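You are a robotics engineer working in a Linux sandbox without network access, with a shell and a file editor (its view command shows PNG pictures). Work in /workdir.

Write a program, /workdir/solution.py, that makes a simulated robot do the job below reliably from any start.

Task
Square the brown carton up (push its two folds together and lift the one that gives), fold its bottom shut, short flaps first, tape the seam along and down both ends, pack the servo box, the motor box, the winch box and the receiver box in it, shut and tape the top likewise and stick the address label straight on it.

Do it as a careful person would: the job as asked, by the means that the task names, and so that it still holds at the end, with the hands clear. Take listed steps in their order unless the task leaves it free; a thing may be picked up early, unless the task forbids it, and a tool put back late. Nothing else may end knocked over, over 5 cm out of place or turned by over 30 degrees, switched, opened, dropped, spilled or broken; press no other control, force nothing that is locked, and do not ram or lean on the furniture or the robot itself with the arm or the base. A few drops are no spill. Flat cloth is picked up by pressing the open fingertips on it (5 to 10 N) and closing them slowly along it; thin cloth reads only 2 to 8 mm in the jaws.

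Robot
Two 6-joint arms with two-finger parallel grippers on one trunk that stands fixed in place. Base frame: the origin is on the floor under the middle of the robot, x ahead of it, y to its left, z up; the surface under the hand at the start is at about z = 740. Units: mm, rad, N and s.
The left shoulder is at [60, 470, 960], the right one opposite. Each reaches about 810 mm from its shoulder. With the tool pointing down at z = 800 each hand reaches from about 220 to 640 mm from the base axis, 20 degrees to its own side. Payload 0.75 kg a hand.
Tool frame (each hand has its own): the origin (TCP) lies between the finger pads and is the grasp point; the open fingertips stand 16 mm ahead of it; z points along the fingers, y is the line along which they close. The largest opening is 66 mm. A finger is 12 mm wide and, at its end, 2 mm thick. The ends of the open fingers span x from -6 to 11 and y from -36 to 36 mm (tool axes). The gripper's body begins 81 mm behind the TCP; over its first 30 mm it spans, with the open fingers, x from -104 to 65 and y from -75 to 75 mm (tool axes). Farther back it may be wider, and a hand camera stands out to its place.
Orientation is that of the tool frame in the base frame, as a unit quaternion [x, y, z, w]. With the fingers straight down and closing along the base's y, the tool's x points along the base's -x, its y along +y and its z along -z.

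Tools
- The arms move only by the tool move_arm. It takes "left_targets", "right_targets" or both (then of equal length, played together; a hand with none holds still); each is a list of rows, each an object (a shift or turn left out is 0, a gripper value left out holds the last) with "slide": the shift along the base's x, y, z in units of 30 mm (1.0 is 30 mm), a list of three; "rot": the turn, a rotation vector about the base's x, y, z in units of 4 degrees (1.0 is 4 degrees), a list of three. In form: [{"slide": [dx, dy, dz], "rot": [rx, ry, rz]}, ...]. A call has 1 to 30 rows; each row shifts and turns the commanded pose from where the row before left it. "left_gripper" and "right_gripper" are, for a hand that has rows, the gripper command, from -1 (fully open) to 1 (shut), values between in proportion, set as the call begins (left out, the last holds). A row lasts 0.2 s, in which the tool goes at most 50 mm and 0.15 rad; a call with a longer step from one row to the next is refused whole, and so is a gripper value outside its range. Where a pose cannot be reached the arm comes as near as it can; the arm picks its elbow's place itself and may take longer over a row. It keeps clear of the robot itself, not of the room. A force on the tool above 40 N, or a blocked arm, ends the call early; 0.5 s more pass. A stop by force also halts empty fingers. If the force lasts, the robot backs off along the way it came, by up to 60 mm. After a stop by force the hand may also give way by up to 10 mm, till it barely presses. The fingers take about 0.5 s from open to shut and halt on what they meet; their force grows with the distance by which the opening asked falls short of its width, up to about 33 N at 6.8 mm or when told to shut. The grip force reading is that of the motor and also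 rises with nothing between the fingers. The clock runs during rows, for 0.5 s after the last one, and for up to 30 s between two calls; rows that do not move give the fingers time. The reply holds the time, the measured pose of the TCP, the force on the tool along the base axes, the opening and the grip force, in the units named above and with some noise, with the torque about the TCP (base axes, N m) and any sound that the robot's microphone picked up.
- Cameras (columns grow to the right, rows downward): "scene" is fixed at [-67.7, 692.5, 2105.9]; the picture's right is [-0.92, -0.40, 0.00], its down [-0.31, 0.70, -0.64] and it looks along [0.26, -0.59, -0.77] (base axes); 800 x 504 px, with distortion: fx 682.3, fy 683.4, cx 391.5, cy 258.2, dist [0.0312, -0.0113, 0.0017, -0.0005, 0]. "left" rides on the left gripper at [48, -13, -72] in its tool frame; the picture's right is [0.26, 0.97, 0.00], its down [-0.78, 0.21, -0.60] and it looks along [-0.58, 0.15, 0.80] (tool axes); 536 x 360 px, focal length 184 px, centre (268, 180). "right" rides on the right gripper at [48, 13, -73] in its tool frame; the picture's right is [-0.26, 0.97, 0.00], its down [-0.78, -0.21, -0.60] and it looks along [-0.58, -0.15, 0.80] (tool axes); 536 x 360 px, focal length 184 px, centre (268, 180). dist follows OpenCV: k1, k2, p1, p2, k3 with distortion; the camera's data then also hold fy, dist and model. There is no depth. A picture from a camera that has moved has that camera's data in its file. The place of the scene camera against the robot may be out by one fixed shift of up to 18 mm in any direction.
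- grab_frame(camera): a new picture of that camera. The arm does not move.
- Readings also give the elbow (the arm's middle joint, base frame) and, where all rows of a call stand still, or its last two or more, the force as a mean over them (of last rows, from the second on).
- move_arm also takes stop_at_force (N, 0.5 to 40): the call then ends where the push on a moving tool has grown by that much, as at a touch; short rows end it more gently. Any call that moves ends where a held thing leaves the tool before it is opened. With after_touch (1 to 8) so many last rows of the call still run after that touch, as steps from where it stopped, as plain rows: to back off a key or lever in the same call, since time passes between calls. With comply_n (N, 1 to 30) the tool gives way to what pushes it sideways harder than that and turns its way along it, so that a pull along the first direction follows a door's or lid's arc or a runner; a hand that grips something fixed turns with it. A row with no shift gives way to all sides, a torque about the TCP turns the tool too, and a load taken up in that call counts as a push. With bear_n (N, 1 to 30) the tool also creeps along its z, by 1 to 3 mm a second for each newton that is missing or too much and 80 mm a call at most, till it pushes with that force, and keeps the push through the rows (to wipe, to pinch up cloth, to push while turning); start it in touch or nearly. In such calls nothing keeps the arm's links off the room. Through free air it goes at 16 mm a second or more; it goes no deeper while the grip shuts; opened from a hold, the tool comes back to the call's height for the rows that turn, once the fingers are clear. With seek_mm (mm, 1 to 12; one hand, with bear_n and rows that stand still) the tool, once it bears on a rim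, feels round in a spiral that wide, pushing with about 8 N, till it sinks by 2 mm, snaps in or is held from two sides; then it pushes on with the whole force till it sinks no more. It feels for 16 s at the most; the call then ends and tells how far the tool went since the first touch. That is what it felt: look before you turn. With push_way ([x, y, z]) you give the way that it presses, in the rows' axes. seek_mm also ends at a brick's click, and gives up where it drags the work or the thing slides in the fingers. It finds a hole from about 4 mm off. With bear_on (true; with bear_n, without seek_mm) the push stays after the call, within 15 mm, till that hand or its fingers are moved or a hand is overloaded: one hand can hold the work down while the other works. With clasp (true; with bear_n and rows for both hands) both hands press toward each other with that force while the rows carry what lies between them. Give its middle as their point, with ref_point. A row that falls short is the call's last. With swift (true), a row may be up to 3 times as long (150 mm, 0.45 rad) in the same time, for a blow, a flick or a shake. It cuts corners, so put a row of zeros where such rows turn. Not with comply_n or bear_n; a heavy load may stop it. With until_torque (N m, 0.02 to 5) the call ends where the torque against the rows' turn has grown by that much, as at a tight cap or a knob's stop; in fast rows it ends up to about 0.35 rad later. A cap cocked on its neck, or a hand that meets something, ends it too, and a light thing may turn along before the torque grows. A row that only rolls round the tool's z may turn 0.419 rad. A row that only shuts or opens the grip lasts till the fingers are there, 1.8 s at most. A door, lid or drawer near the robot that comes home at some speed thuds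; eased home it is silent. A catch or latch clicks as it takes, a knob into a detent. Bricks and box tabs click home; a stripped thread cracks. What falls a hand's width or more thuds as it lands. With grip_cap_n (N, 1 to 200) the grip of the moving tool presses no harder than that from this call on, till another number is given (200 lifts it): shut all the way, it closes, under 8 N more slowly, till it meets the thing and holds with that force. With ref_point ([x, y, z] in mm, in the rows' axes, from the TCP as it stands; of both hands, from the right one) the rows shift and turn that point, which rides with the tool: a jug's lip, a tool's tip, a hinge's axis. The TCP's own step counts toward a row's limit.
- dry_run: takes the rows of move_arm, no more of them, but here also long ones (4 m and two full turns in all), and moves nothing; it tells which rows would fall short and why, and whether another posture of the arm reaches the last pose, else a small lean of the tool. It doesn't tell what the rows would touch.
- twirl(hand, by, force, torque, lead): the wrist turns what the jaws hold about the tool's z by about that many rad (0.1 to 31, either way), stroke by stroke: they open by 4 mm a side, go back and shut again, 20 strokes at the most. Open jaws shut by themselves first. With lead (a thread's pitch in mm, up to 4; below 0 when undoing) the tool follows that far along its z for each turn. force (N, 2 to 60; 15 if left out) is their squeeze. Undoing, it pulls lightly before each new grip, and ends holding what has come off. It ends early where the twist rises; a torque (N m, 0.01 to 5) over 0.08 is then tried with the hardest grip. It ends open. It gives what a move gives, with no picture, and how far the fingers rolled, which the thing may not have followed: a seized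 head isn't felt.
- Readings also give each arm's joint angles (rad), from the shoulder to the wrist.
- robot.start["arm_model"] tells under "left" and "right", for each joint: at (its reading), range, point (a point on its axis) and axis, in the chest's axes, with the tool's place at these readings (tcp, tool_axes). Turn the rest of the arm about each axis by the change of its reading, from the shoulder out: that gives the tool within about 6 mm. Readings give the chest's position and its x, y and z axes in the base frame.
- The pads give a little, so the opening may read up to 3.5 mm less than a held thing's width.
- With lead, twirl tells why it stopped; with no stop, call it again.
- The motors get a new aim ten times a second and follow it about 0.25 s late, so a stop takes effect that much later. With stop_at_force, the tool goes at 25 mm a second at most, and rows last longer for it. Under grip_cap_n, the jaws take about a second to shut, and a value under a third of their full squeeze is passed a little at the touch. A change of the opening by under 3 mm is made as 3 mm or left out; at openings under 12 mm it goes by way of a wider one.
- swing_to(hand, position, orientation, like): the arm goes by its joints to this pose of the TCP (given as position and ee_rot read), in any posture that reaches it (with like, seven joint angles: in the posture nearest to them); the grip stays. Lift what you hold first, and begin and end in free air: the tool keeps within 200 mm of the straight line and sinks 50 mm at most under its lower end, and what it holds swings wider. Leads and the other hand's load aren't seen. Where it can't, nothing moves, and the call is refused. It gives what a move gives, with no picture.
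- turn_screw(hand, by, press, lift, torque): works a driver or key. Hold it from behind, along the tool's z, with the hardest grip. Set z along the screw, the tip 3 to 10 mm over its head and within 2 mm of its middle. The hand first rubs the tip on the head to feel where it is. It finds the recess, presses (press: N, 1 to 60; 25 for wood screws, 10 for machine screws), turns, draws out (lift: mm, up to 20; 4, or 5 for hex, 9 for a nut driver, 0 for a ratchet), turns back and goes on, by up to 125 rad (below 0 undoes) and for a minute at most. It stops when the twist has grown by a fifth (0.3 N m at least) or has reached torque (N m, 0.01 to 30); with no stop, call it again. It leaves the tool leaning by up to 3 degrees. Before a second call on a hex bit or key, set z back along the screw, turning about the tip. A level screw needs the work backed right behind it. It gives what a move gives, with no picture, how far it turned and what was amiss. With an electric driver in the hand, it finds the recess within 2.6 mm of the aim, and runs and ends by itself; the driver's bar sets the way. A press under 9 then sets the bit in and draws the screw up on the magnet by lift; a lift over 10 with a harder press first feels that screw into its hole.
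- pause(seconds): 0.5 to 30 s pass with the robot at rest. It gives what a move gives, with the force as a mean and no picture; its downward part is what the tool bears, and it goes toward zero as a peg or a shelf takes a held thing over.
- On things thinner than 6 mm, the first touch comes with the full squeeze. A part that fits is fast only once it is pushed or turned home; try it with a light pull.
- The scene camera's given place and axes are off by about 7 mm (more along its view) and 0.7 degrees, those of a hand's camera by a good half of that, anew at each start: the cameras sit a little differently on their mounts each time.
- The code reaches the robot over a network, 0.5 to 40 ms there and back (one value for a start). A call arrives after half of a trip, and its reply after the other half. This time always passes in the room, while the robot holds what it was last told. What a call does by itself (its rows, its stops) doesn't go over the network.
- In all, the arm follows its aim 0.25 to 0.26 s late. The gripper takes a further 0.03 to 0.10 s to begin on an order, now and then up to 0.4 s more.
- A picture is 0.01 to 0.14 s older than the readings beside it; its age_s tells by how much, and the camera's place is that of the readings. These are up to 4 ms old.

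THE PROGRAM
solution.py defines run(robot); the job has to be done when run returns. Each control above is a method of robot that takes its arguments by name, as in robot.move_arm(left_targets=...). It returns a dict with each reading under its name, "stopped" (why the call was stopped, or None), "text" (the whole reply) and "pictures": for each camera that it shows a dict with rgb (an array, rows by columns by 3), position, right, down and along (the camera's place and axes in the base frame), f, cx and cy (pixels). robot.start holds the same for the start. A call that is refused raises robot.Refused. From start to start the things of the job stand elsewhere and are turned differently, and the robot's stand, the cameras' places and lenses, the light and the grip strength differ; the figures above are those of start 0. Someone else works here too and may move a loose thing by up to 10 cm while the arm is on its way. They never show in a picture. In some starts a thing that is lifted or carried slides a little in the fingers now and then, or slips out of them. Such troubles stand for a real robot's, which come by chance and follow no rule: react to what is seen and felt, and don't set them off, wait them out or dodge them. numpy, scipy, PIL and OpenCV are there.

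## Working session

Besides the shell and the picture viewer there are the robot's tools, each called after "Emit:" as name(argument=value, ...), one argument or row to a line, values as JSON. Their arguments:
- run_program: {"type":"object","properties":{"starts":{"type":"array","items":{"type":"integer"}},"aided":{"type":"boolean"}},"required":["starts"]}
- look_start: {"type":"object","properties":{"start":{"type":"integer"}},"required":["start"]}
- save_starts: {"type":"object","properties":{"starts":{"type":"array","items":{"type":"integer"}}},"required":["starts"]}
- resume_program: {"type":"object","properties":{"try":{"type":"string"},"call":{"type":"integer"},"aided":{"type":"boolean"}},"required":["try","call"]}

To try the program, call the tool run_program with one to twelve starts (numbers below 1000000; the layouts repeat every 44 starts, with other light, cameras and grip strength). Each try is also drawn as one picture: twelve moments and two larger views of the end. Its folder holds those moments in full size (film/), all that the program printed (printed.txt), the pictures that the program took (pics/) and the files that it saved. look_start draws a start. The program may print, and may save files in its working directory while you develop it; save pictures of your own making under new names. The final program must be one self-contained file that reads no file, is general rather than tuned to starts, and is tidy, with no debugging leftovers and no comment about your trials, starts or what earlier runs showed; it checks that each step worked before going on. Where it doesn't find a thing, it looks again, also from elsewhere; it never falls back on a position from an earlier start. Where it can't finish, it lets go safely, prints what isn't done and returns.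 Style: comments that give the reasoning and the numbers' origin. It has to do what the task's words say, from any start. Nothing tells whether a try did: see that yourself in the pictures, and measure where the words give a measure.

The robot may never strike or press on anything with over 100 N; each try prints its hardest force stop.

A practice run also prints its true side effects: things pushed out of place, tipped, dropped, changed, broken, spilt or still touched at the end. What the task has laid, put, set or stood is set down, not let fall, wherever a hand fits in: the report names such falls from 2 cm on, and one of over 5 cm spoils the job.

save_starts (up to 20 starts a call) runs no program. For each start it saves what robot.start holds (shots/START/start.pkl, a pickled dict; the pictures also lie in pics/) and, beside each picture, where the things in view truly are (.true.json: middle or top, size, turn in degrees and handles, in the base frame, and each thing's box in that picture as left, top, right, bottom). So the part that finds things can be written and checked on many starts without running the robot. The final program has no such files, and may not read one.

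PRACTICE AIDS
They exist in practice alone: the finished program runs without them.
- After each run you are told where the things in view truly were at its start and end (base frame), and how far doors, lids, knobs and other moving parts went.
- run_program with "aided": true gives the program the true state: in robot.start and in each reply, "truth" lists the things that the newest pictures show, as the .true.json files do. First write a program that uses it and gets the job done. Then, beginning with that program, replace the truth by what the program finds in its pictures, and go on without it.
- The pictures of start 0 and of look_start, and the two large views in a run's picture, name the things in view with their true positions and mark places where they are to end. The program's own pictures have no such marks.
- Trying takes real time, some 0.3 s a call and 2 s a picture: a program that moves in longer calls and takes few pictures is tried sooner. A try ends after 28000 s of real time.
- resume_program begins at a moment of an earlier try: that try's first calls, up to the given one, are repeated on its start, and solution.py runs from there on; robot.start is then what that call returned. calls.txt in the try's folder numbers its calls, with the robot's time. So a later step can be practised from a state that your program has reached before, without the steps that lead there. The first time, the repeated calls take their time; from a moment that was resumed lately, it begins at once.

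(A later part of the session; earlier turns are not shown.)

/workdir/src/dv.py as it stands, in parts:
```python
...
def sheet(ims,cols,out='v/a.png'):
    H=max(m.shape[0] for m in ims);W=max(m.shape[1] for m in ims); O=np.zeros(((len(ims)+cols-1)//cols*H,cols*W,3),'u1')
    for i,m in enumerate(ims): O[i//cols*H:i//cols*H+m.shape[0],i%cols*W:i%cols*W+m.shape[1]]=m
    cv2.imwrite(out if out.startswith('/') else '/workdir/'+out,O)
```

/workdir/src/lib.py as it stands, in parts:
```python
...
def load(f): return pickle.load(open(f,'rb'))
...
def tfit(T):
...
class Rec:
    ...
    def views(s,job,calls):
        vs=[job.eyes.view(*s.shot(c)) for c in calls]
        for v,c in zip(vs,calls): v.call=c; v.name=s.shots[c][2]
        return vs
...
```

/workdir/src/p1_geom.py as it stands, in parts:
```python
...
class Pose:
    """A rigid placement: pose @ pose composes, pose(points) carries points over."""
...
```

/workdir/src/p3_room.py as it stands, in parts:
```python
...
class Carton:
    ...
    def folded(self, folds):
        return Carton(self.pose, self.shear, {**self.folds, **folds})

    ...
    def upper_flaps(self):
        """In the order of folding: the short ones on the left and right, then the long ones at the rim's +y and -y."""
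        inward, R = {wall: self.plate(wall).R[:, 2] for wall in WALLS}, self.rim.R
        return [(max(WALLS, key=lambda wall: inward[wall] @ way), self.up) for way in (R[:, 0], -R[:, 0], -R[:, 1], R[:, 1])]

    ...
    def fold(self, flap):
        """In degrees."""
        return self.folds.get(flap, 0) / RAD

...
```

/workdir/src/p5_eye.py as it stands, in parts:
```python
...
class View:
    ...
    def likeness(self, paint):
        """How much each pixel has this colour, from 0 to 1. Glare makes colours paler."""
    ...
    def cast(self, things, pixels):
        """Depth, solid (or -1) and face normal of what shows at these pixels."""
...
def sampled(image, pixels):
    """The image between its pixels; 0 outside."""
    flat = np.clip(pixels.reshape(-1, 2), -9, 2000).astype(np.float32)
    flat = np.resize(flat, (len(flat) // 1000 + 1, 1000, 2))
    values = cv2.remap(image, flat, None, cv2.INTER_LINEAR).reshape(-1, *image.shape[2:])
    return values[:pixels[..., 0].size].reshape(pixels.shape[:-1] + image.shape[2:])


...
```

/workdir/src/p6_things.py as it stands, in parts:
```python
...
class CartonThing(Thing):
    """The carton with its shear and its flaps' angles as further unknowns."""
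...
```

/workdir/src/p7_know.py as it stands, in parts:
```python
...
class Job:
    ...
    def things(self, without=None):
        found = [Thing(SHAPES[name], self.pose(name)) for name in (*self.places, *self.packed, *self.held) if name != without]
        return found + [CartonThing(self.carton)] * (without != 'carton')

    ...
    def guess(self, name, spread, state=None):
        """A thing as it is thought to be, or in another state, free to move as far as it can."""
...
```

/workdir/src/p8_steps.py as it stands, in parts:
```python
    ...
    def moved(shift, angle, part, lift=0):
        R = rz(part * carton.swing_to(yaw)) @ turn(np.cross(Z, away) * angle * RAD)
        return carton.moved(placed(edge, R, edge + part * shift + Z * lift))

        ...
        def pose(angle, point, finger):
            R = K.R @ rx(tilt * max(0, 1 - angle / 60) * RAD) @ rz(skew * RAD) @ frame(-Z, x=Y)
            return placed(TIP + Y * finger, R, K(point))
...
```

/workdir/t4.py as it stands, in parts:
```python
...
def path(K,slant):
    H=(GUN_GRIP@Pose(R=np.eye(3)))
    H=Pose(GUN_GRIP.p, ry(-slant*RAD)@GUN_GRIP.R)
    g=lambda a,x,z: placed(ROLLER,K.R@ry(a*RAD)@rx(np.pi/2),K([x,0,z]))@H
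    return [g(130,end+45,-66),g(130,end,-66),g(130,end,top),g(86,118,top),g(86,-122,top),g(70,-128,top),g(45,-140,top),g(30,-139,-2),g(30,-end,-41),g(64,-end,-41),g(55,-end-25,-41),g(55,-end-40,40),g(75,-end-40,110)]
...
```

```bash
cd /workdir; python lg.py 095/9 150 420 -a | cut -c1-150 | head -90; sed -n 26,110p src/p6_things.py
```

```text
##### 095_start9
 151 slr 379/87%/1.3 b[401,-165,876] y51 W72 | err[-1,-1,-1] y1 W0
     peek 152 b[397,-167,876] y51 W72
     peek 154 b[397,-167,876] y51 W72
     peek 156 b[399,-170,877] y52 W69 lb-41
     peek 158 b[396,-163,878] y54 W87 lb-42
     peek 160 b[394,-163,878] y54 W86 lb-42 rb39
     peek 162 b[390,-160,877] y54 W87 lb-25 rb39
     peek 164 b[389,-159,876] y54 W87 lb-22 rb39
 168 slr 275/94%/1.7 b[393,-156,876] y54 W88 lb95 bb-6 rb38 | err[-1,-1,-1] y0 W1 lb=-22
168 crease_short
     peek 169 b[389,-158,876] y54 W88 lb-22 rb39
 180 slr 298/89%/1.7 b[385,-171,876] y63 W81 fb-5 lb112 bb-6 rb39 | err[0,0,-1] y0 W1 lb=26
 189 slr 268/93%/1.8 b[387,-171,876] y61 W83 lb116 bb-6 rb40 | err[-2,-1,-1] y1 W0 lb=29
     peek 190 b[384,-172,876] y61 W83 fb-11 lb64 bb-5 rb41
     peek 192 b[386,-168,876] y59 W85 lb31 bb-5 rb41
 199 slr 298/94%/1.3 b[387,-164,876] y60 W85 lb28 bb-8 rb18 | err[-2,-2,-1] y0 W0
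199 shift_carton [398,-160]
 205 slr 280/92%/1.5 b[387,-164,876] y60 W85 lb29 bb-8 rb19 | err[-2,-2,-1] y0 W0
 217 slr 278/91%/1.5 b[395,-159,876] y53 W84 lb29 bb-6 rb17 | err[-2,-2,-1] y0 W1
217 fold_shorts
     peek 218 b[393,-161,876] y53 W83 lb31 bb-5 rb19
 226 slr 334/93%/1.4 b[395,-161,876] y53 W83 lb30 bb-6 rb17 | err[-2,-3,-1] y0 W0
     peek 227 b[393,-161,876] y53 W83 lb31 bb-5 rb19
     peek 229 b[393,-161,876] y53 W83 lb31 bb-5 rb19
     peek 231 b[379,-173,876] y44 W92 lb83 bb-5 rb86
     peek 233 b[379,-172,876] y45 W91 lb86 bb-5 rb102
     peek 235 b[379,-171,876] y45 W91 lb85 bb-5 rb102
 239 slr 234/94%/1.8 b[383,-169,876] y45 W92 lb54 rb95 | err[-1,-1,-1] y1 W0 lb=85 rb=102
Once more, as a flap has not stayed down.
 244 slr 310/96%/1.6 b[380,-171,876] y45 W91 lb48 bb-6 rb56 | err[0,-2,-1] y1 W0
244 shift_carton [398,-160]
 250 slr 408/91%/1.3 b[380,-169,876] y45 W92 lb47 bb-6 rb58 | err[-1,0,-1] y0 W1
 258 slr 359/94%/1.3 b[404,-165,876] y52 W86 lb47 bb-6 rb58 | err[-1,-1,-1] y0 W1
258 fold_shorts
     peek 259 b[401,-167,876] y51 W85 lb48 bb-5 rb59
 266 slr 345/92%/1.5 b[404,-167,876] y52 W86 lb45 bb-5 rb56 | err[-2,-2,-1] y1 W0
     peek 267 b[401,-167,876] y51 W85 lb48 bb-5 rb59
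     peek 269 b[394,-175,876] y47 W90 lb86 bb-5 rb88
     peek 271 b[394,-173,876] y47 W89 lb90 bb-5 rb101
     peek 273 b[395,-173,876] y47 W89 lb91 bb-5 rb102
 277 slr 238/89%/1.7 b[397,-171,876] y48 W90 lt-4 lb92 rb92 | err[-2,-1,-1] y0 W1 rb=102
277 fold_first_long
     peek 278 b[394,-173,876] y47 W89 lb91 bb-5 rb102
 284 slr 236/90%/1.8 b[400,-172,876] y48 W90 lb89 rb100 | err[1,-2,-1] y0 W1
     peek 285 b[394,-173,876] y47 W89 lb92 rb103
     peek 287 b[389,-174,876] y49 W90 lb90 bb10 rb103
     peek 289 b[372,-181,876] y57 W88 lb78 bb6 rb105
     peek 291 b[369,-183,876] y58 W88 lb76 bb7 rb105
     peek 293 b[362,-192,876] y65 W88 lb54 rb105
     peek 295 b[361,-195,876] y65 W88 lb54 rb105
     peek 297 b[361,-195,876] y66 W88 lb54 rb63
 301 slr 273/44%/4.1! b[400,-172,876] y48 W90 lb90 bb90 rb90 | err[34,20,-1] y-18 W2 lb=54 bb=1 rb=63
 301 hunt slr 310/77%/1.1 b[366,-192,876] y66 W88 lb90 bb89 rb90 | err[0,0,-1] y0 W0 lb=54 bb=1 rb=63 5s
 301 slr 348/95%/1.4 b[366,-193,876] y66 W89 lb54 rb59 | err[1,0,-1] y0 W1
Once more, as a flap has not stayed down.
 305 slr 381/96%/1.4 b[367,-193,876] y66 W89 fb-4 lb54 rb59 | err[1,-1,-1] y0 W1
305 shift_carton [398,-160]
 310 slr 329/97%/1.5 b[365,-194,876] y66 W88 lb56 rb59 | err[-1,-2,-1] y0 W0
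 322 slr 400/97%/1.4 b[386,-166,876] y57 W88 lb55 rb59 | err[0,-1,-1] y0 W0
322 fold_shorts
     peek 323 b[381,-168,876] y56 W88 lb54 rb63
 334 slr 329/91%/1.9 b[386,-166,876] y57 W88 lb54 rb62 | err[0,-1,-1] y1 W-0
     peek 335 b[381,-169,876] y56 W88 lb54 rb63
     peek 337 b[376,-175,876] y53 W91 lb83 rb86
     peek 339 b[376,-173,876] y53 W90 lb87 rb100
     peek 341 b[375,-172,876] y53 W90 lb87 rb101
 345 slr 239/93%/1.7 b[379,-168,876] y54 W90 lb51 rb88 | err[-1,1,-1] y1 W0 lb=87 rb=101
Once more, as a flap has not stayed down.
 350 slr 335/94%/1.6 b[377,-171,876] y54 W90 lb52 rb61 | err[0,-1,-1] y1 W-0
350 fold_shorts
 356 slr 324/89%/1.8 b[378,-170,876] y54 W90 lb54 rb63 | err[1,-1,-1] y1 W-0
     peek 357 b[373,-173,876] y53 W90 lb54 rb63
     peek 359 b[373,-173,876] y53 W90 lb54 rb63
     peek 361 b[373,-173,876] y53 W90 lb54 rb63
     peek 363 b[373,-173,876] y53 W90 lb54 rb63
     peek 365 b[373,-173,876] y53 W90 lb54 rb63
     peek 367 b[370,-177,876] y50 W92 lb82 rb87
     peek 369 b[369,-175,876] y51 W91 lb91 rb101
     peek 371 b[369,-175,876] y51 W91 lb92 rb102
 375 slr 238/95%/1.7 b[372,-172,876] y51 W91 lb50 rb89 | err[-2,0,-1] y1 W0 lb=92 rb=102
Once more, as a flap has not stayed down.
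 380 slr 329/93%/1.6 b[369,-174,876] y51 W90 lb53 rb61 | err[-1,-1,-1] y1 W-0
380 shift_carton [398,-160]
 386 slr 403/91%/1.3 b[369,-171,876] y51 W91 lb54 rb61 | err[-1,1,-1] y1 W0
 394 slr 386/91%/1.3 b[397,-159,876] y52 W90 lb54 rb61 | err[-2,-1,-1] y0 W0
394 fold_shorts
     peek 395 b[395,-162,876] y51 W89 lb54 rb63
 402 slr 313/88%/1.9 b[399,-160,876] y52 W89 lb54 rb62 | err[-1,-2,-1] y1 W-0
     peek 403 b[395,-162,876] y51 W89 lb54 rb63
# The tape gun lying on its side: origin in its middle, x toward the roller, z up.
SHAPES['tape gun'] = [drum((38.5, 8.2), 55, -24, 23.6, 'orange'), drum((38.5, 8.2), 36.5, -24.5, 24.1, 'red'),
                      cuboid((-154, -28.8, -14), (-22, -8.6, 14), 'red')]
ON_TABLE = vec(1, 1, 0, 0, 0, 0.5)      # a spread for what can only slide and turn


class HeldThing(Thing):
    """Between the jaws a thing can slide along them and swivel, but hardly move across."""

    def __init__(self, solids, tool, guess, spread):
        super().__init__(solids, guess, spread * vec(1, 0.15, 1, 0.2, 1.5, 0.3))
        self.tool = tool

    @property
    def pose(self):
        return self.tool @ nudge(self.x) @ self.guess


class CartonThing(Thing):
    """The carton with its shear and its flaps' angles as further unknowns."""

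    FLAPS = list(product(WALLS, ('top', 'bottom')))
    PLATES = [cuboid((0, -length / 2, -CARD / 2), (height, length / 2, CARD / 2), 'card')
              for _, length, height in Carton(Pose()).plates().values()]

    def __init__(self, carton, spread=(0,) * 6, shear=0, flaps=None):
        super().__init__(self.PLATES, Pose(carton.middle), [*spread, shear] + [(flaps or {}).get(f, 0) for f in self.FLAPS])
        self.first = Carton(self.guess.inv() @ carton.pose, carton.shear, carton.folds)

    @property
    def carton(self):
        first = self.first
        folds = {flap: first.folds.get(flap, 0) + x * RAD for flap, x in zip(self.FLAPS, self.x[7:])}
        return Carton(self.pose @ first.pose, first.shear + self.x[6] * RAD, folds)

    def poses(self):
        return [pose for pose, _, _ in self.carton.plates().values()]


# ---------------------------------------------------------------- the cameras

def nominal_mount(hand):
    s = SIDE[hand]
    return Pose((48.3, -12.75 * s, -72.6), frame((-0.577, 0.153 * s, 0.802), x=(0.256 * s, 0.967, 0)))


def table_grey(pictures):
    """The table's colour in a camera: of all that is neither dark nor glaring, it is the bluest wide patch."""
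    rgb = np.concatenate([cv2.blur(p['rgb'], (5, 5))[::4, ::4].reshape(-1, 3) for p in pictures]).astype(float) + 1
    light = rgb.mean(1)
    rgb = rgb[(light > 0.5 * np.percentile(light, 80)) & (rgb.max(1) < 240)]
    blueness = rgb[:, 2] / rgb[:, 0]
    low, high = np.percentile(blueness, (80, 95))
    return np.median(rgb[(blueness >= low) & (blueness <= high)], axis=0)


class Eyes:
    """The three cameras, with the errors of their places, of their lenses and of the joints' readings."""

    def __init__(self, body):
        self.body = body
        self.grey = {}
        self.slack = 0      # by how many mm the scene camera may yield to the hands' cameras
        self.joints = {hand: Unknown([1.6] * 6 + [3.5, 3.5, 2, 0.25, 0.25, 0]) for hand in SIDE}      # see Arm.correct
        # Shift and turn of each camera, and per cent of its focal length.
        self.errors = {name: Unknown([3] * 3 + [0.3] * 3 + [1.5]) for name in SIDE}
        self.errors['scene'] = Unknown([12] * 3 + [0.6] * 3 + [1])

    def error(self, name):
        x = self.errors[name].x
        return nudge(x) @ Pose(R=np.diag([1 + x[6] / 100] * 2 + [1]))

    def shoot(self, name):
        """A picture, with the arms as they stood."""
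        return name, self.body.robot.grab_frame(camera=name)['pictures'][name], [arm.bare() for arm in self.body.arms]

    def view(self, name, picture, arms):
        if name == 'scene':
            given = Pose(picture['position'], np.column_stack([picture[k] for k in ('right', 'down', 'along')]))
            stray = Unknown([self.slack] * 3 + [0] * 3)
            view = View(picture, self.grey[name], lambda: given @ nudge(stray.x) @ self.error(name), [stray, self.errors[name]])
        else:
            own, errors, mount = next(arm for arm in arms if arm.hand == name), self.joints[name], nominal_mount(name)
            stray = Unknown([0.8] * 3 + [0.13] * 3)      # what play and sag leave over
            view = View(picture, self.grey[name], lambda: own.correct(errors.x).pose @ nudge(stray.x) @ mount @ self.error(name),
```

```bash
cd /workdir; cat vw.py; python vw.py 095/9:239 095/9:168; sed -n 150,333p src/p5_eye.py
```

```text
# vw.py run:call[:k] ... [raw] : the views of a track record with the fitted model
import sys; sys.path.insert(0,'src'); from lib import *
ims=[]; raw='raw' in sys.argv; cams=[a[1:] for a in sys.argv if a[0]=='+']
for a in [a for a in sys.argv[1:] if ':' in a]:
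    run,n,*k=a.split(':'); R=Rec(run); job,name,views=R.at(int(n),int(k[0]) if k else 0)
    m=job.track(name,views,8,True); thing=job.guess(name,8); things=job.things(name)+[thing]
    for v in views:
        if cams and v.name[0] not in cams[0]: continue
        if raw:
            im=R.shot(v.call)[1]['rgb'][:,:,::-1].copy()
            if v.name=='scene':
                c=v.pixels(job.pose(name).p).astype(int); x=int(np.clip(c[0]-134,0,532)); y=int(np.clip(c[1]-90,0,324)); im=cv2.resize(im[y:y+180,x:x+268],None,fx=2,fy=2,interpolation=cv2.INTER_CUBIC)
            cv2.putText(im,f'{run} {v.call} {v.name}',(4,14),0,.5,(0,255,255)); ims.append(im)
        else: ims.append(draw(v,things,[thing],2 if v.name=='scene' else 1,crop=(536,360),tag=f'{run} {v.call} {v.name} {m.part:.2f}'))
sheet(ims,3 if len(ims)!=4 else 2)

def sampled(image, pixels):
    """The image between its pixels; 0 outside."""
    flat = np.clip(pixels.reshape(-1, 2), -9, 2000).astype(np.float32)
    flat = np.resize(flat, (len(flat) // 1000 + 1, 1000, 2))
    values = cv2.remap(image, flat, None, cv2.INTER_LINEAR).reshape(-1, *image.shape[2:])
    return values[:pixels[..., 0].size].reshape(pixels.shape[:-1] + image.shape[2:])


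class Edges:
    """Points on those edges of the things that should show in a view, and how the picture changes across them."""

    def __init__(self, view, things, sought, reach):
        self.view, camera = view, view.camera()
        solids = [solid for thing in things for solid in thing.solids]
        self.owner = np.array([k for k, thing in enumerate(things) for _ in thing.solids])
        R, p = stacked(things)
        index = np.concatenate([[k] * len(s.edges) for k, s in enumerate(solids) if things[self.owner[k]] in sought])
        ends = np.concatenate([s.edges for k, s in enumerate(solids) if things[self.owner[k]] in sought])
        # A point for every 6 pixels of an edge, but no nearer together than 4 mm.
        world = ends @ R[index].transpose(0, 2, 1) + p[index, None]
        apart_px = np.linalg.norm(np.diff(view.pixels(world), axis=1)[:, 0], axis=1)
        counts = np.minimum(apart_px / 6, np.linalg.norm(ends[:, 1] - ends[:, 0], axis=1) / 4).round().astype(int)
        edge = np.repeat(np.arange(len(ends)), counts)
        part = (np.arange(len(edge)) - np.repeat(np.cumsum(counts) - counts, counts) + 0.5) / counts[edge]
        self.solid, self.local = index[edge], ends[edge, 0] + part[:, None] * (ends[edge, 1] - ends[edge, 0])
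        points = self.points(R, p)
        self.at, self.depth = view.pixels(points), camera.local(points)[:, 2]
        along = view.pixels(points + 0.01 * (world[edge, 1] - world[edge, 0])) - self.at
        # A step across is a pixel, or up to three where a thing is so near that a pixel is under 1.4 mm.
        self.across = along[:, ::-1] * (1, -1) / (np.linalg.norm(along, axis=1, keepdims=True) + 1e-9)
        self.across *= np.clip(1.4 * view.f / np.maximum(self.depth, 20), 1, 3)[:, None]
        self.keep((self.depth > 20) & (sampled(view.clear, self.at) > 0.99))

        # What lies on either side tells whether an edge shows, and as a change of colour or of shade alone.
        here, a, b = (view.cast(things, self.at + side * self.across) for side in (0, -1.2, 1.2))
        paints = np.array([solid.paint for solid in solids] + [PAINT['table']])
        self.sides = np.stack([LOOKS[paints[a[1]]], LOOKS[paints[b[1]]]], axis=1)
        self.plain = paints[a[1]] == paints[b[1]]
        stepped = np.abs(np.minimum(a[0], 5000) - np.minimum(b[0], 5000)) > 15 + 0.05 * self.depth
        creased = (a[1] >= 0) & (b[1] >= 0) & (((a[2] * b[2]).sum(1) < 0.7) | stepped)
        self.keep((here[0] > self.depth - 2) & (~self.plain | creased & (reach < 8)))

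        self.step = np.linalg.norm(self.across, axis=1)
        self.grain = view.f / self.depth / self.step      # steps to a millimetre
        self.offsets = np.arange(-reach, reach + 1.0)
        line = self.at[:, None] + np.arange(-reach - 2, reach + 3)[:, None] * self.across[:, None]
        beside = self.across[:, None, ::-1] * (1.5, -1.5)
        profile = sum(sampled(view.image, line + k * beside) for k in (-1, 0, 1)) / 3
        light = np.clip((profile[:, 4:, 0] + profile[:, :-4, 0]) / 2, 0.35, 1.0)
        change = np.diff(self.sides, axis=1)[:, 0]
        change[np.abs(change[:, 1:]).sum(1) > 0.3, 0] = 0
        # The plain change places an edge best; that of the tint also shows where one side lies in shadow.
        coloured = np.maximum(part_of(slope(profile), change) / light,
                              0.8 * part_of(slope(tint(profile)), np.diff(tint(self.sides), axis=1)[:, 0]))
        self.strength = np.where(self.plain[:, None], np.abs(slope(profile)[..., 0]) * 2 / light, coloured)
        clear = sampled(view.clear, line)
        self.strength *= (clear[:, 4:] > 0.99) & (clear[:, :-4] > 0.99)

    def keep(self, wanted):
        for name in ('solid', 'local', 'at', 'depth', 'across', 'sides', 'plain'):
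            if hasattr(self, name):
                setattr(self, name, getattr(self, name)[wanted])

    def points(self, R, p):
        return (R[self.solid] @ self.local[..., None])[..., 0] + p[self.solid]

    def place(self, R, p, camera):
        """How many steps across each point has moved since the picture was read."""
        return ((self.view.pixels(self.points(R, p), camera) - self.at) * self.across).sum(1) / self.step ** 2

    def match(self, place, width):
        """How far each point is from the likeliest edge within about `width` steps, and how distinct that edge is."""
        before, peak, after = self.strength[:, :-2], self.strength[:, 1:-1], self.strength[:, 2:]
        miss = self.offsets[1:-1] + 0.5 * (before - after) / np.minimum(before + after - 2 * peak, -1e-6) - place[:, None]
        distinct = np.clip((peak - 0.12) / 0.35, 0, 1) * (peak >= before) * (peak > after)
        trust = distinct / (1 + (miss / width) ** 2) ** 2
        best = np.arange(len(miss)), (trust * np.sqrt(np.clip(peak, 0, 1))).argmax(1)
        return np.where(trust[best] > 0, miss[best], 0), trust[best]


class Match(namedtuple('Match', 'shown part doubt support')):
    """How many points of a thing's colour edges should show, what part of them does, by about how many mm
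    (a degree counts as one) its pose may be off, and by how many points all its edges speak for it."""

    @property
    def score(self):
        return self.part * self.shown / (self.shown + 10)

    @property
    def sure(self):
        return self.part > 0.75 and self.shown > 20 and self.doubt < 4

    @property
    def refuted(self):
        return self.shown > 25 and self.part < 0.6


def fit(views, things, sought, widths=(8, 4, 2, 1.2)):
    """Moves the sought things and the views' unknowns till the edges match, looking ever less far for them."""
    unknowns = list({id(u): u for u in [*sought, *(u for view in views for u in view.unknowns)]}.values())
    free = [(u, k) for u in unknowns for k in np.flatnonzero(u.spread)]
    columns = {id(u): [j for j, (owner, _) in enumerate(free) if owner is u] for u in unknowns}
    prior = np.array([u.spread[k] ** -2 for u, k in free])
    for width in widths:
        edges = [Edges(view, things, sought, int(2 * width + 2)) for view in views]
        for _ in range(4):
            normal, pull = np.diag(prior), -prior * [u.x[k] for u, k in free]
            R, p = stacked(things)
            moved = [pair for thing in sought for pair in thing.varied(lambda: stacked(things))]
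            for edge in edges:
                view, camera = edge.view, edge.view.camera()
                place = edge.place(R, p, camera)
                miss, trust = edge.match(place, width)
                cameras = [c for u in view.unknowns for c in u.varied(view.camera)]
                own = [j for u in [*sought, *view.unknowns] for j in columns[id(u)]]
                varied = [edge.place(*pair, camera) for pair in moved] + [edge.place(R, p, c) for c in cameras]
                J = (np.reshape(varied, (len(own), len(place))) - place) / LITTLE
                # Neighbouring points err alike, and the shapes are true to about a millimetre.
                weight = trust * np.where(edge.plain, 0.3, 1) / (0.5 + width + (1.5 * edge.grain) ** 2) / 2
                normal[np.ix_(own, own)] += J * weight @ J.T
                pull[own] += J @ (weight * miss)
            for (u, k), step in zip(free, np.linalg.solve(normal, pull)):
                u.x[k] += step
    R, p = stacked(things)
    tally = np.zeros((len(things), 3))
    for edge in edges:
        found = edge.match(edge.place(R, p, edge.view.camera()), 1.5 + edge.grain[:, None])[1] > 0.25
        # An edge of shade alone often fails to show, so its absence counts less.
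        support = np.where(found, 1, np.where(edge.plain, -1, -1.5))
        np.add.at(tally, edge.owner[edge.solid], np.column_stack([~edge.plain, found & ~edge.plain, support]))
    variance = np.diag(np.linalg.inv(normal))
    return [Match(shown, found / max(shown, 1), np.sqrt(sum(variance[j] for j in columns[id(thing)] if free[j][1] < 6)), support)
            for thing in sought for shown, found, support in [tally[things.index(thing)]]]


def search(views, others, thing, shifts, turns):
    """Tries the thing at all these shifts and turns about the upright. Gives it where its colour shows best,
    for each turn, the best first."""
    parts = [(solid, pose) for solid, pose in zip(thing.solids, thing.poses()) if solid.paint != PAINT['dark']]
    paints = {solid.paint for solid, _ in parts}
    rng = np.random.default_rng(0)
    inside = np.vstack([pose(rng.dirichlet([0.15] * len(solid.corners), 100 // len(parts)) @ solid.corners) for solid, pose in parts])
    middle = inside.mean(0)
    # The colour has to end where the thing does.
    rim = inside[ConvexHull(inside[:, :2]).vertices]
    outside = np.vstack([rim, (rim + np.roll(rim, 1, 0)) / 2])
    outside += 22 * (outside - middle) * (1, 1, 0) / np.linalg.norm((outside - middle)[:, :2], axis=1, keepdims=True)
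    points = (np.vstack([inside, outside]) - middle).astype(np.float32)
    weights = np.r_[[1 / len(inside)] * len(inside), [-0.4 / len(outside)] * len(outside)]
    scores = np.zeros((len(turns), len(shifts)))
    for view in views:
        camera = view.camera()
        like = np.max([view.likeness(paint) for paint in paints], axis=0)
        pro, contra = view.clear.copy(), view.clear.copy()
        for other in others:
            for solid, pose in zip(other.solids, other.poses()):
                corners = pose(solid.corners)
                if camera.local(corners)[:, 2].min() > 20:
                    if any(np.abs(LOOKS[solid.paint, 1:] - LOOKS[paint, 1:]).sum() < 0.15 for paint in paints):
                        view.blank(pro, corners, camera)
                    if np.linalg.norm(corners - camera.p, axis=1).min() < np.linalg.norm(middle - camera.p) - 40:
                        view.blank(contra, corners, camera)
        evidence = cv2.blur((like * pro - 0.5 * (1 - like) * contra).astype(np.float32), (3, 3))
        places = camera.local(middle + shifts).astype(np.float32)[:, None]
        for k, angle in enumerate(turns):
            local = places + points @ (rz(angle).T @ camera.R).astype(np.float32)
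            scores[k] += sampled(evidence, view.f * local[..., :2] / np.maximum(local[..., 2:], 1) + view.centre.astype(np.float32)) @ weights
    return [thing.moved(placed(middle, rz(turns[k]), middle + shifts[scores[k].argmax()])) for k in np.argsort(-scores.max(1))]


def likeliest(views, others, candidates, widths=(8, 4, 2, 1.2), enough=0.9):
    """Fits the candidates in turn till one matches well; gives the best match, and its thing."""
    fits = []
    for thing in candidates:
        fits.append((fit(views, others + [thing], [thing], widths)[0], thing))
        if fits[-1][0].score > enough:
            break
    return max(fits, key=lambda found: found[0].support)


def patch(x, y, step):
    """Shifts along the table, up to x and y either way."""
    return np.array([(u, v, 0) for u in np.arange(-(x // step), x // step + 1) for v in np.arange(-(y // step), y // step + 1)]) * step
```

View /workdir/v/a.png

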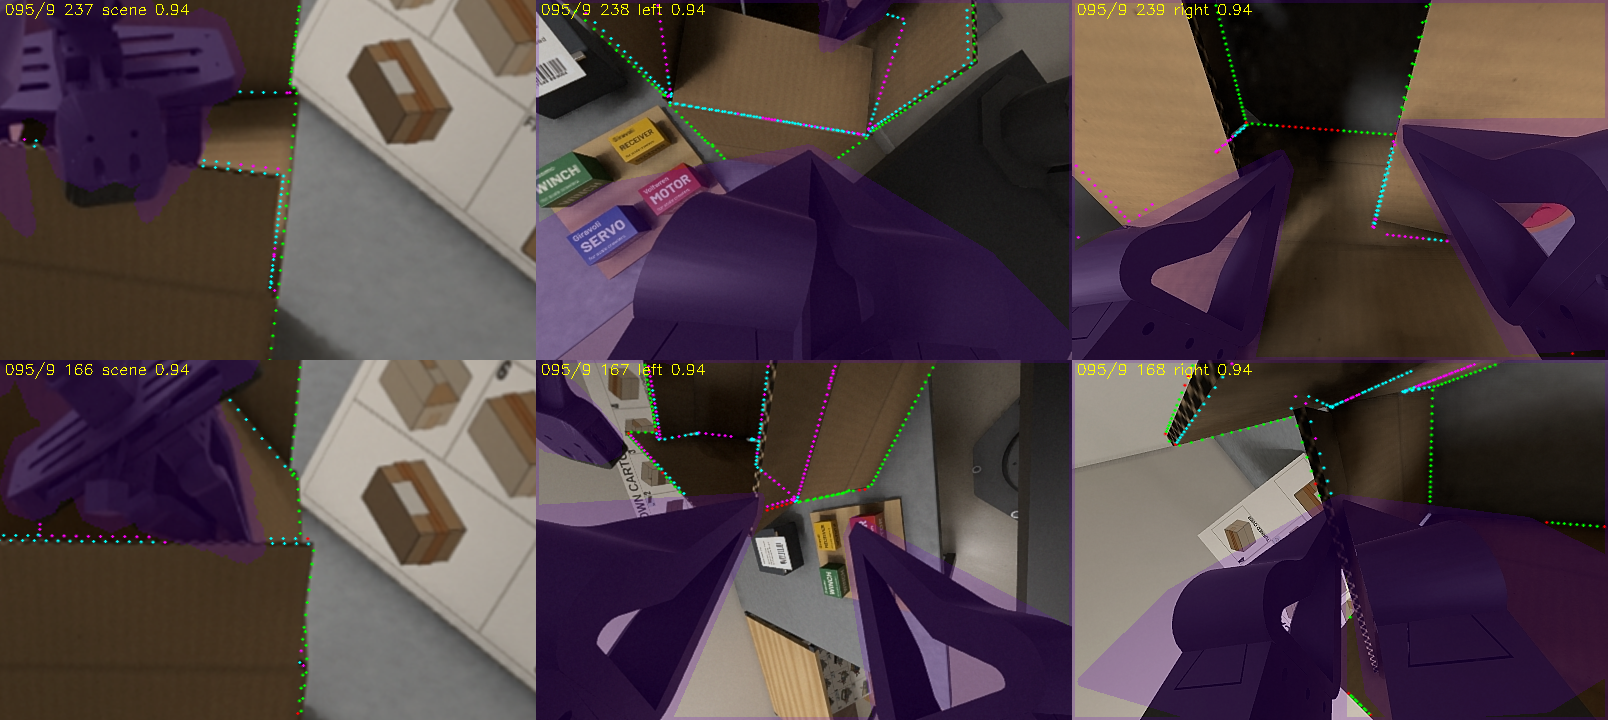

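```bash
cd /workdir; sed -n 1,148p src/p5_eye.py; cat t6.py t2.py
```

```text
# ---------------------------------------------------------------- seeing

# Colours as red, green and blue, where the grey table has 1 in each.
PAINTS = {'table': (1, 1, 1), 'card': (1.22, 0.98, 0.69), 'wood': (1.4, 1.18, 0.88), 'dark': (0.3, 0.3, 0.3),
          'white': (1.6, 1.6, 1.6), 'orange': (1.05, 0.66, 0.26), 'red': (1.2, 0.42, 0.38), 'blue': (0.5, 0.72, 1.1),
          'green': (0.5, 0.85, 0.52), 'yellow': (1.45, 1.22, 0.3)}
PAINT = {name: k for k, name in enumerate(PAINTS)}
# Brightness and two colour differences. Shadows on grey change the first alone.
CHANNELS = np.array([[1 / 3, 1 / 3, 1 / 3], [1, -1, 0], [0, 1, -1]])
LOOKS = np.array(list(PAINTS.values())) @ CHANNELS.T


def tint(looks):
    """The colour differences for a brightness of 1; in the dark, where they are mostly grain, they are damped."""
    return looks[..., 1:] / (looks[..., :1] + 0.05)


def slope(profile):
    return (profile[:, 3:-1] - profile[:, 1:-3] + (profile[:, 4:] - profile[:, :-4]) / 2) / 1.5


def part_of(change, expected):
    return (change @ expected[..., None])[..., 0] / ((expected ** 2).sum(1, keepdims=True) + 0.01)


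class Unknown:
    """Numbers that the pictures are to tell; each begins at 0 and may be off by about its spread."""

    def __init__(self, spread):
        self.spread = np.array(spread, float)
        self.x = np.zeros(len(self.spread))

    def varied(self, function):
        """What the function gives with each free number raised by a little, in turn."""
        found = []
        for k in np.flatnonzero(self.spread):
            self.x[k] += LITTLE
            found.append(function())
            self.x[k] -= LITTLE
        return found


LITTLE = 0.01


class Solid:
    """A convex body of one colour."""

    def __init__(self, corners, paint):
        self.corners, self.paint = np.array(corners, float), PAINT[paint]
        planes = ConvexHull(self.corners).equations
        self.planes = planes[np.unique(planes.round(3) + 0.0, axis=0, return_index=True)[1]]
        on = np.abs(self.corners @ self.planes[:, :3].T + self.planes[:, 3]) < 0.02
        self.edges = np.array([self.corners[[i, j]] for i in range(len(on)) for j in range(i) if (on[i] & on[j]).sum() > 1])


def cuboid(low, high, paint):
    return Solid(list(product(*zip(low, high))), paint)


class Thing(Unknown):
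    """Solids that move as one, about a first guess of their pose."""

    def __init__(self, solids, guess, spread=(0,) * 6):
        super().__init__(spread)
        self.solids, self.guess = solids, guess

    @property
    def pose(self):
        return Pose(self.guess.p + self.x[:3], turn(self.x[3:6] * RAD) @ self.guess.R)

    def poses(self):
        return [self.pose] * len(self.solids)

    def moved(self, motion):
        thing = copy(self)
        thing.guess, thing.x = motion @ self.pose, np.r_[[0.0] * 6, self.x[6:]]
        return thing


def stacked(things):
    """Axes and places of all the things' solids."""
    poses = [pose for thing in things for pose in thing.poses()]
    return np.array([pose.R for pose in poses]), np.array([pose.p for pose in poses])


class View:
    """A picture without distortion or colour cast. `camera` gives its pose from the `unknowns`."""

    def __init__(self, picture, grey, camera, unknowns=()):
        rgb = np.asarray(picture['rgb'], np.float32)
        self.f, self.centre = picture['f'], vec(picture['cx'], picture['cy'])
        if picture.get('dist') is not None:
            ideal, real = ([[self.f, 0, self.centre[0]], [0, fy, self.centre[1]], [0, 0, 1]] for fy in (self.f, picture['fy']))
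            rgb = cv2.undistort(rgb, np.array(real), np.array(picture['dist'], float), None, np.array(ideal))
        self.image = (rgb / grey @ CHANNELS.T).astype(np.float32)
        self.camera, self.unknowns = camera, list(unknowns)
        self.clear = np.zeros(rgb.shape[:2], np.float32)      # 0 where the robot is in the way
        self.clear[3:-3, 3:-3] = 1

    def frozen(self):
        """The same view with the camera taken as known."""
        view, camera = copy(self), self.camera()
        view.camera, view.unknowns = lambda: camera, []
        return view

    def pixels(self, points, camera=None):
        local = (camera or self.camera()).local(points)
        return self.f * local[..., :2] / np.maximum(local[..., 2:], 1) + self.centre

    def blank(self, image, points, camera, grow=0):
        """Sets all within the outline round these points to 0."""
        outline = cv2.convexHull(np.clip(self.pixels(points, camera), -5000, 5000).round().astype(np.int32))
        cv2.fillConvexPoly(image, outline, 0)
        cv2.polylines(image, [outline], True, 0, 2 * grow + 1)

    def hide_balls(self, balls):
        camera = self.camera()
        ring = np.array([rz(a)[0] for a in np.arange(8) * np.pi / 4]) * 1.1
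        for *middle, radius in balls[camera.local(balls[:, :3])[:, 2] > balls[:, 3]]:
            self.blank(self.clear, middle + ring @ frame(middle - camera.p, x=camera.R[:, 0]).T * (radius + 3), camera)

    def likeness(self, paint):
        """How much each pixel has this colour, from 0 to 1. Glare makes colours paler."""
        image = cv2.blur(self.image, (3, 3))
        seen, own = tint(image), (LOOKS[paint, 1:] / LOOKS[paint, 0]).astype(np.float32)
        if not own.any():
            return np.clip(image[..., 0] / LOOKS[paint, 0], 0, 1) ** 2 * (np.abs(seen).sum(-1) < 0.25)
        strength = np.linalg.norm(own)
        nearest = np.clip(seen @ own / strength ** 2, 0.75, 1.25)[..., None] * own
        return np.exp(-((seen - nearest) ** 2).sum(-1) / (0.02 + 0.22 * strength) ** 2)

    def cast(self, things, pixels):
        """Depth, solid (or -1) and face normal of what shows at these pixels."""
        camera = self.camera()
        rays = np.column_stack([(pixels - self.centre) / self.f, np.ones(len(pixels))]) @ np.linalg.inv(camera.R)
        depth, which, normal = np.full(len(rays), np.inf), np.full(len(rays), -1), np.zeros((len(rays), 3))
        solids = [pair for thing in things for pair in zip(thing.solids, thing.poses())]
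        for k, (solid, pose) in enumerate(solids):
            normals = solid.planes[:, :3] @ pose.R.T
            slope = normals @ rays.T + 1e-12
            t = -(solid.planes[:, 3] + normals @ (camera.p - pose.p))[:, None] / slope
            entries = np.where(slope < 0, t, -np.inf)
            entry = entries.max(0)
            hit = (entry > 0) & (entry < depth) & (entry < np.where(slope > 0, t, np.inf).min(0))
            depth[hit], which[hit], normal[hit] = entry[hit], k, normals[entries[:, hit].argmax(0)]
        return depth, which, normal
import sys; sys.path.insert(0,'src'); from lib import *
def tally(views,things,thing):
    T=np.zeros(4); 
    for v in views:
        e=Edges(v,things,[thing],4); f=e.match(np.zeros(len(e.at)),1.5+e.grain[:,None])[1]>.25
        T+=[(f&~e.plain).sum(),(~f&~e.plain).sum(),(f&e.plain).sum(),(~f&e.plain).sum()]
    return T
out=[]
for run in sys.argv[2:]:
    R=Rec(run); done=set()
    for r in R.seen:
        if r[0]!='track' or r[2]!='carton' or r[1] in done or len(r[3])>3 or len(r[4])<2: continue
        done.add(r[1]); job,name,views=R.at(r[1]); t=tfit(FRESH)
        if not t or not t.up or abs(t.pose.R[2,0])<.998 or not all(f'brown carton {w} {e} flap' in FRESH for w,e in t.upper_flaps[2:]): continue
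        t=t.moved(Pose(job.gauge)); others=job.things('carton')
        def go(c):
            th=job.guess('carton',8,c); fit(views,others+[th],[th],(5,2,1.2)); return th.carton,tally(views,others+[th],th)
        c0,T0=go(t)
        for flap in t.loose_flaps:
            for a in (-10,25,55,90):
                if abs(a-t.fold(flap))>25:
                    c,T=go(c0.folded({flap:a*RAD}))
                    if abs(c.fold(flap)-t.fold(flap))>18: out.append((run,r[1],flap[0] in('front','back'),round(t.fold(flap)),round(c.fold(flap)),T0-T))
pickle.dump(out,open(sys.argv[1],'wb'))
# replay all first carton track records of each look
import sys; sys.path.insert(0,'src'); from lib import *
for run in sys.argv[1:]:
    R=Rec(run); done=set(); out=[]; t0=time.time()
    for r in R.seen:
        if r[0]!='track' or r[2]!='carton' or r[1] in done or len(r[3])>3: continue
        done.add(r[1]); job,name,views=R.at(r[1]); t=tfit(FRESH)
        m=job.track(name,views,8,True)
        if m.part<.75 and job.hunt(name,views,130).support>m.support: m=job.track(name,views,8,True)
        c=job.carton
        if not t: continue
        bad=np.linalg.norm((c.middle-t.middle-job.gauge)[:2])>6 or abs(c.shear-t.shear)>4*RAD or any(abs(v-c.folds.get(k,0))>22*RAD for k,v in t.folds.items() if k[1]==c.up and f'brown carton {k[0]} {k[1]} flap' in FRESH)
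        out.append((bad,round(m.part*100),r[1]))
        if bad and m.part>.5: print('  ',r[1],round(m.part*100),state(job,name))
    print(run,'good',sorted(p for b,p,n in out if not b)[:12],'of',len(out),round(time.time()-t0),'s')
```

```bash
cd /workdir; cat > t7.py <<'E'
import sys; sys.path.insert(0,'src'); from lib import *
ims=[]
for a in sys.argv[1:]:
    run,n=a.split(':'); R=Rec(run); job,name,views=R.at(int(n)); t=tfit(FRESH).moved(Pose(job.gauge))
    for v in views[1:]:
        like=v.likeness(PAINT['card'])
        g=np.mgrid[0:v.clear.shape[1]:2,0:v.clear.shape[0]:2].T.reshape(-1,2).astype(float)
        w=(v.cast([CartonThing(t)],g)[1]>=0).reshape(v.clear.shape[0]//2,-1)
        w=cv2.resize(w.astype('f4'),None,fx=2,fy=2)
        im=np.dstack([w*0,w*200,like*255]).astype('u1'); im[v.clear==0]=(90,60,60)
        ims.append(cv2.resize(im,None,fx=.6,fy=.6))
sheet(ims,4)
E
python t7.py 095/9:239 095/9:168 095/2:218 095/2:153 095/0:170 2>&1 | tail -3 ; python t7.py 095/9:239 095/9:168 095/2:218 095/2:153 091/1:$(python - <<'E'
import sys; sys.path.insert(0,'src'); from lib import *
R=Rec('091/1'); print([r[1] for r in R.seen if r[2]=='carton' and len(r[3])==3][-6])
E
) 095/9:345
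```

```text
    r=[r for r in s.seen if r[1]==n][k]; job=pickle.loads(r[5]); FRESH.clear(); FRESH.update(r[6])
      ~~~~~~~~~~~~~~~~~~~~~~~~~~~~~~^^^
IndexError: list index out of range
```

View /workdir/v/a.png

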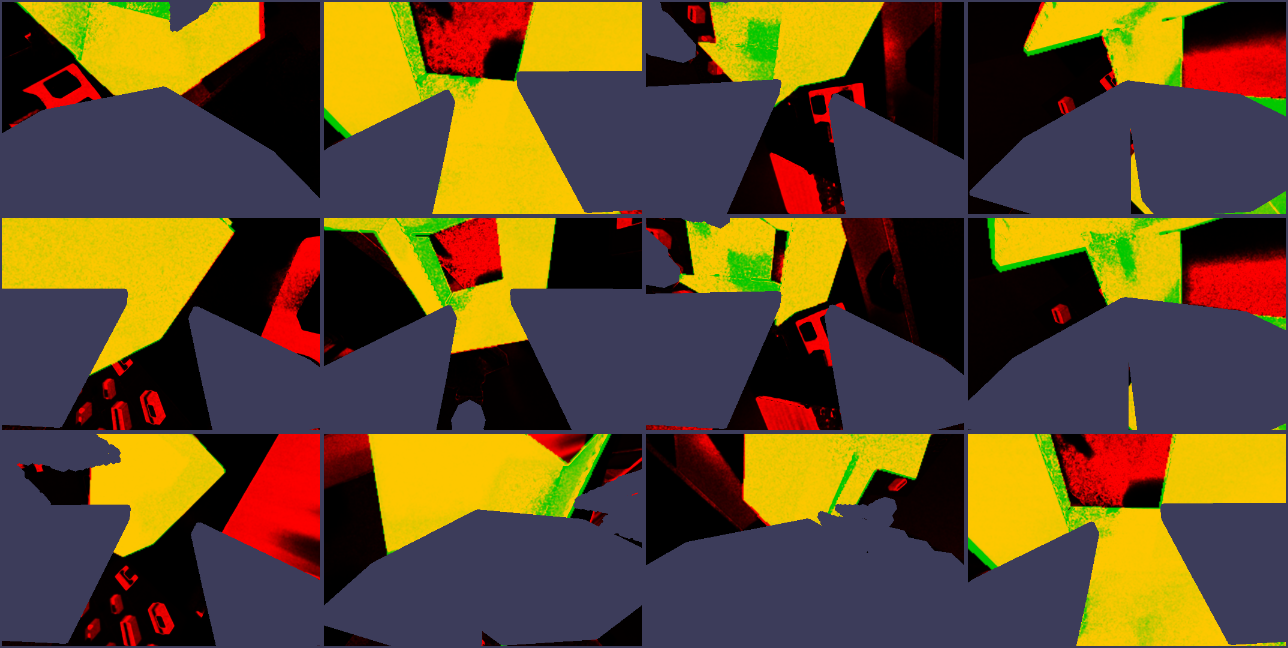

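```bash
cd /workdir; cat > t6.py <<'E'
import sys; sys.path.insert(0,'src'); from lib import *
def area(views,things,thing):
    s=0; first=sum(len(t.solids) for t in things[:-1])
    for v in views:
        st=7 if v.name=='scene' else 12
        g=np.mgrid[4:v.clear.shape[1]:st,4:v.clear.shape[0]:st].reshape(2,-1).T.astype(float)
        ev=(2*v.likeness(PAINT['card'])-1)*np.clip((v.image[...,0]-.25)/.25,0,1)*v.clear
        e=sampled(ev.astype('f4'),g); k=e!=0
        paints=np.array([so.paint for t in things for so in t.solids]+[0])
        p=paints[v.cast(things,g[k])[1]]
        s+=e[k][(p==PAINT['card'])|(p==PAINT['wood'])].sum()
    return s
out=[]
for run in sys.argv[2:]:
    R=Rec(run); done=set()
    for r in R.seen:
        if r[0]!='track' or r[2]!='carton' or r[1] in done or len(r[3])>3 or len(r[4])<2: continue
        done.add(r[1]); job,name,views=R.at(r[1]); t=tfit(FRESH)
        if not t or not t.up or abs(t.pose.R[2,0])<.998 or not all(f'brown carton {w} {e} flap' in FRESH for w,e in t.upper_flaps[2:]): continue
        t=t.moved(Pose(job.gauge)); others=job.things('carton')
        def go(c):
            th=job.guess('carton',8,c); m=fit(views,others+[th],[th],(5,2,1.2))[0]; return th.carton,vec(m.support,area(views,others+[th],th))
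        c0,T0=go(t)
        for flap in t.loose_flaps:
            for a in (-25,0,25,55,90):
                if abs(a-t.fold(flap))>25:
                    c,T=go(c0.folded({flap:a*RAD}))
                    if abs(c.fold(flap)-t.fold(flap))>18: out.append((run,r[1],flap[0] in('front','back'),round(t.fold(flap)),round(c.fold(flap)),T0-T))
pickle.dump(out,open(sys.argv[1],'wb'))
E
(time python t6.py /tmp/f1.pkl 095/9 091/1) 2>&1 | tail -4 & python t6.py /tmp/f2.pkl 095/2 095/0; wait
python - <<'E'
import pickle,numpy as np
o=pickle.load(open('/tmp/f1.pkl','rb'))+pickle.load(open('/tmp/f2.pkl','rb'))
for long in (0,1):
  x=[r for r in o if r[2]==long]; D=np.array([r[5] for r in x]); print('long',long,len(x))
  for w in (0,.3,.6,1,2):
    d=D@(1,w); print(w,'wrong wins',[(d<-m).sum() for m in (12,20,30)],'true fails to win',[(d<m).sum() for m in (12,20,30)])
for r in sorted(o,key=lambda r:r[5]@(1,.6))[:14]: print(r[:5],r[5].round())
E
```

```text
real	0m49.074s
user	0m48.449s
sys	0m0.207s
long 0 390
0 wrong wins [np.int64(2), np.int64(2), np.int64(2)] true fails to win [np.int64(5), np.int64(7), np.int64(9)]
0.3 wrong wins [np.int64(2), np.int64(2), np.int64(2)] true fails to win [np.int64(5), np.int64(7), np.int64(9)]
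0.6 wrong wins [np.int64(2), np.int64(2), np.int64(2)] true fails to win [np.int64(5), np.int64(7), np.int64(9)]
1 wrong wins [np.int64(2), np.int64(2), np.int64(2)] true fails to win [np.int64(5), np.int64(7), np.int64(9)]
2 wrong wins [np.int64(2), np.int64(2), np.int64(2)] true fails to win [np.int64(4), np.int64(6), np.int64(7)]
long 1 329
0 wrong wins [np.int64(0), np.int64(0), np.int64(0)] true fails to win [np.int64(3), np.int64(3), np.int64(5)]
0.3 wrong wins [np.int64(0), np.int64(0), np.int64(0)] true fails to win [np.int64(3), np.int64(3), np.int64(4)]
0.6 wrong wins [np.int64(0), np.int64(0), np.int64(0)] true fails to win [np.int64(2), np.int64(3), np.int64(4)]
1 wrong wins [np.int64(0), np.int64(0), np.int64(0)] true fails to win [np.int64(2), np.int64(3), np.int64(4)]
2 wrong wins [np.int64(0), np.int64(0), np.int64(0)] true fails to win [np.int64(2), np.int64(2), np.int64(4)]
('095/9', 375, False, 92, 51) [-64.   5.]
('095/9', 345, False, 87, 50) [-40.   4.]
('095/9', 413, False, 88, 50) [-11.   6.]
('095/9', 121, False, 1, 55) [2. 1.]
('095/9', 469, False, 92, 52) [-0. 11.]
('095/9', 375, True, 0, 24) [10. -1.]
('095/9', 469, True, -1, 23) [ 9. -0.]
('095/9', 121, True, 1, -26) [ 6. 11.]
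('095/9', 322, False, 54, 25) [13.  0.]
('095/9', 168, False, -22, 95) [16. -0.]
('095/9', 442, False, 93, 51) [21.  7.]
('095/2', 254, False, 64, 24) [22.  6.]
('095/9', 413, True, -1, 24) [30. -1.]
('095/0', 347, True, -1, 25) [30.  9.]
```

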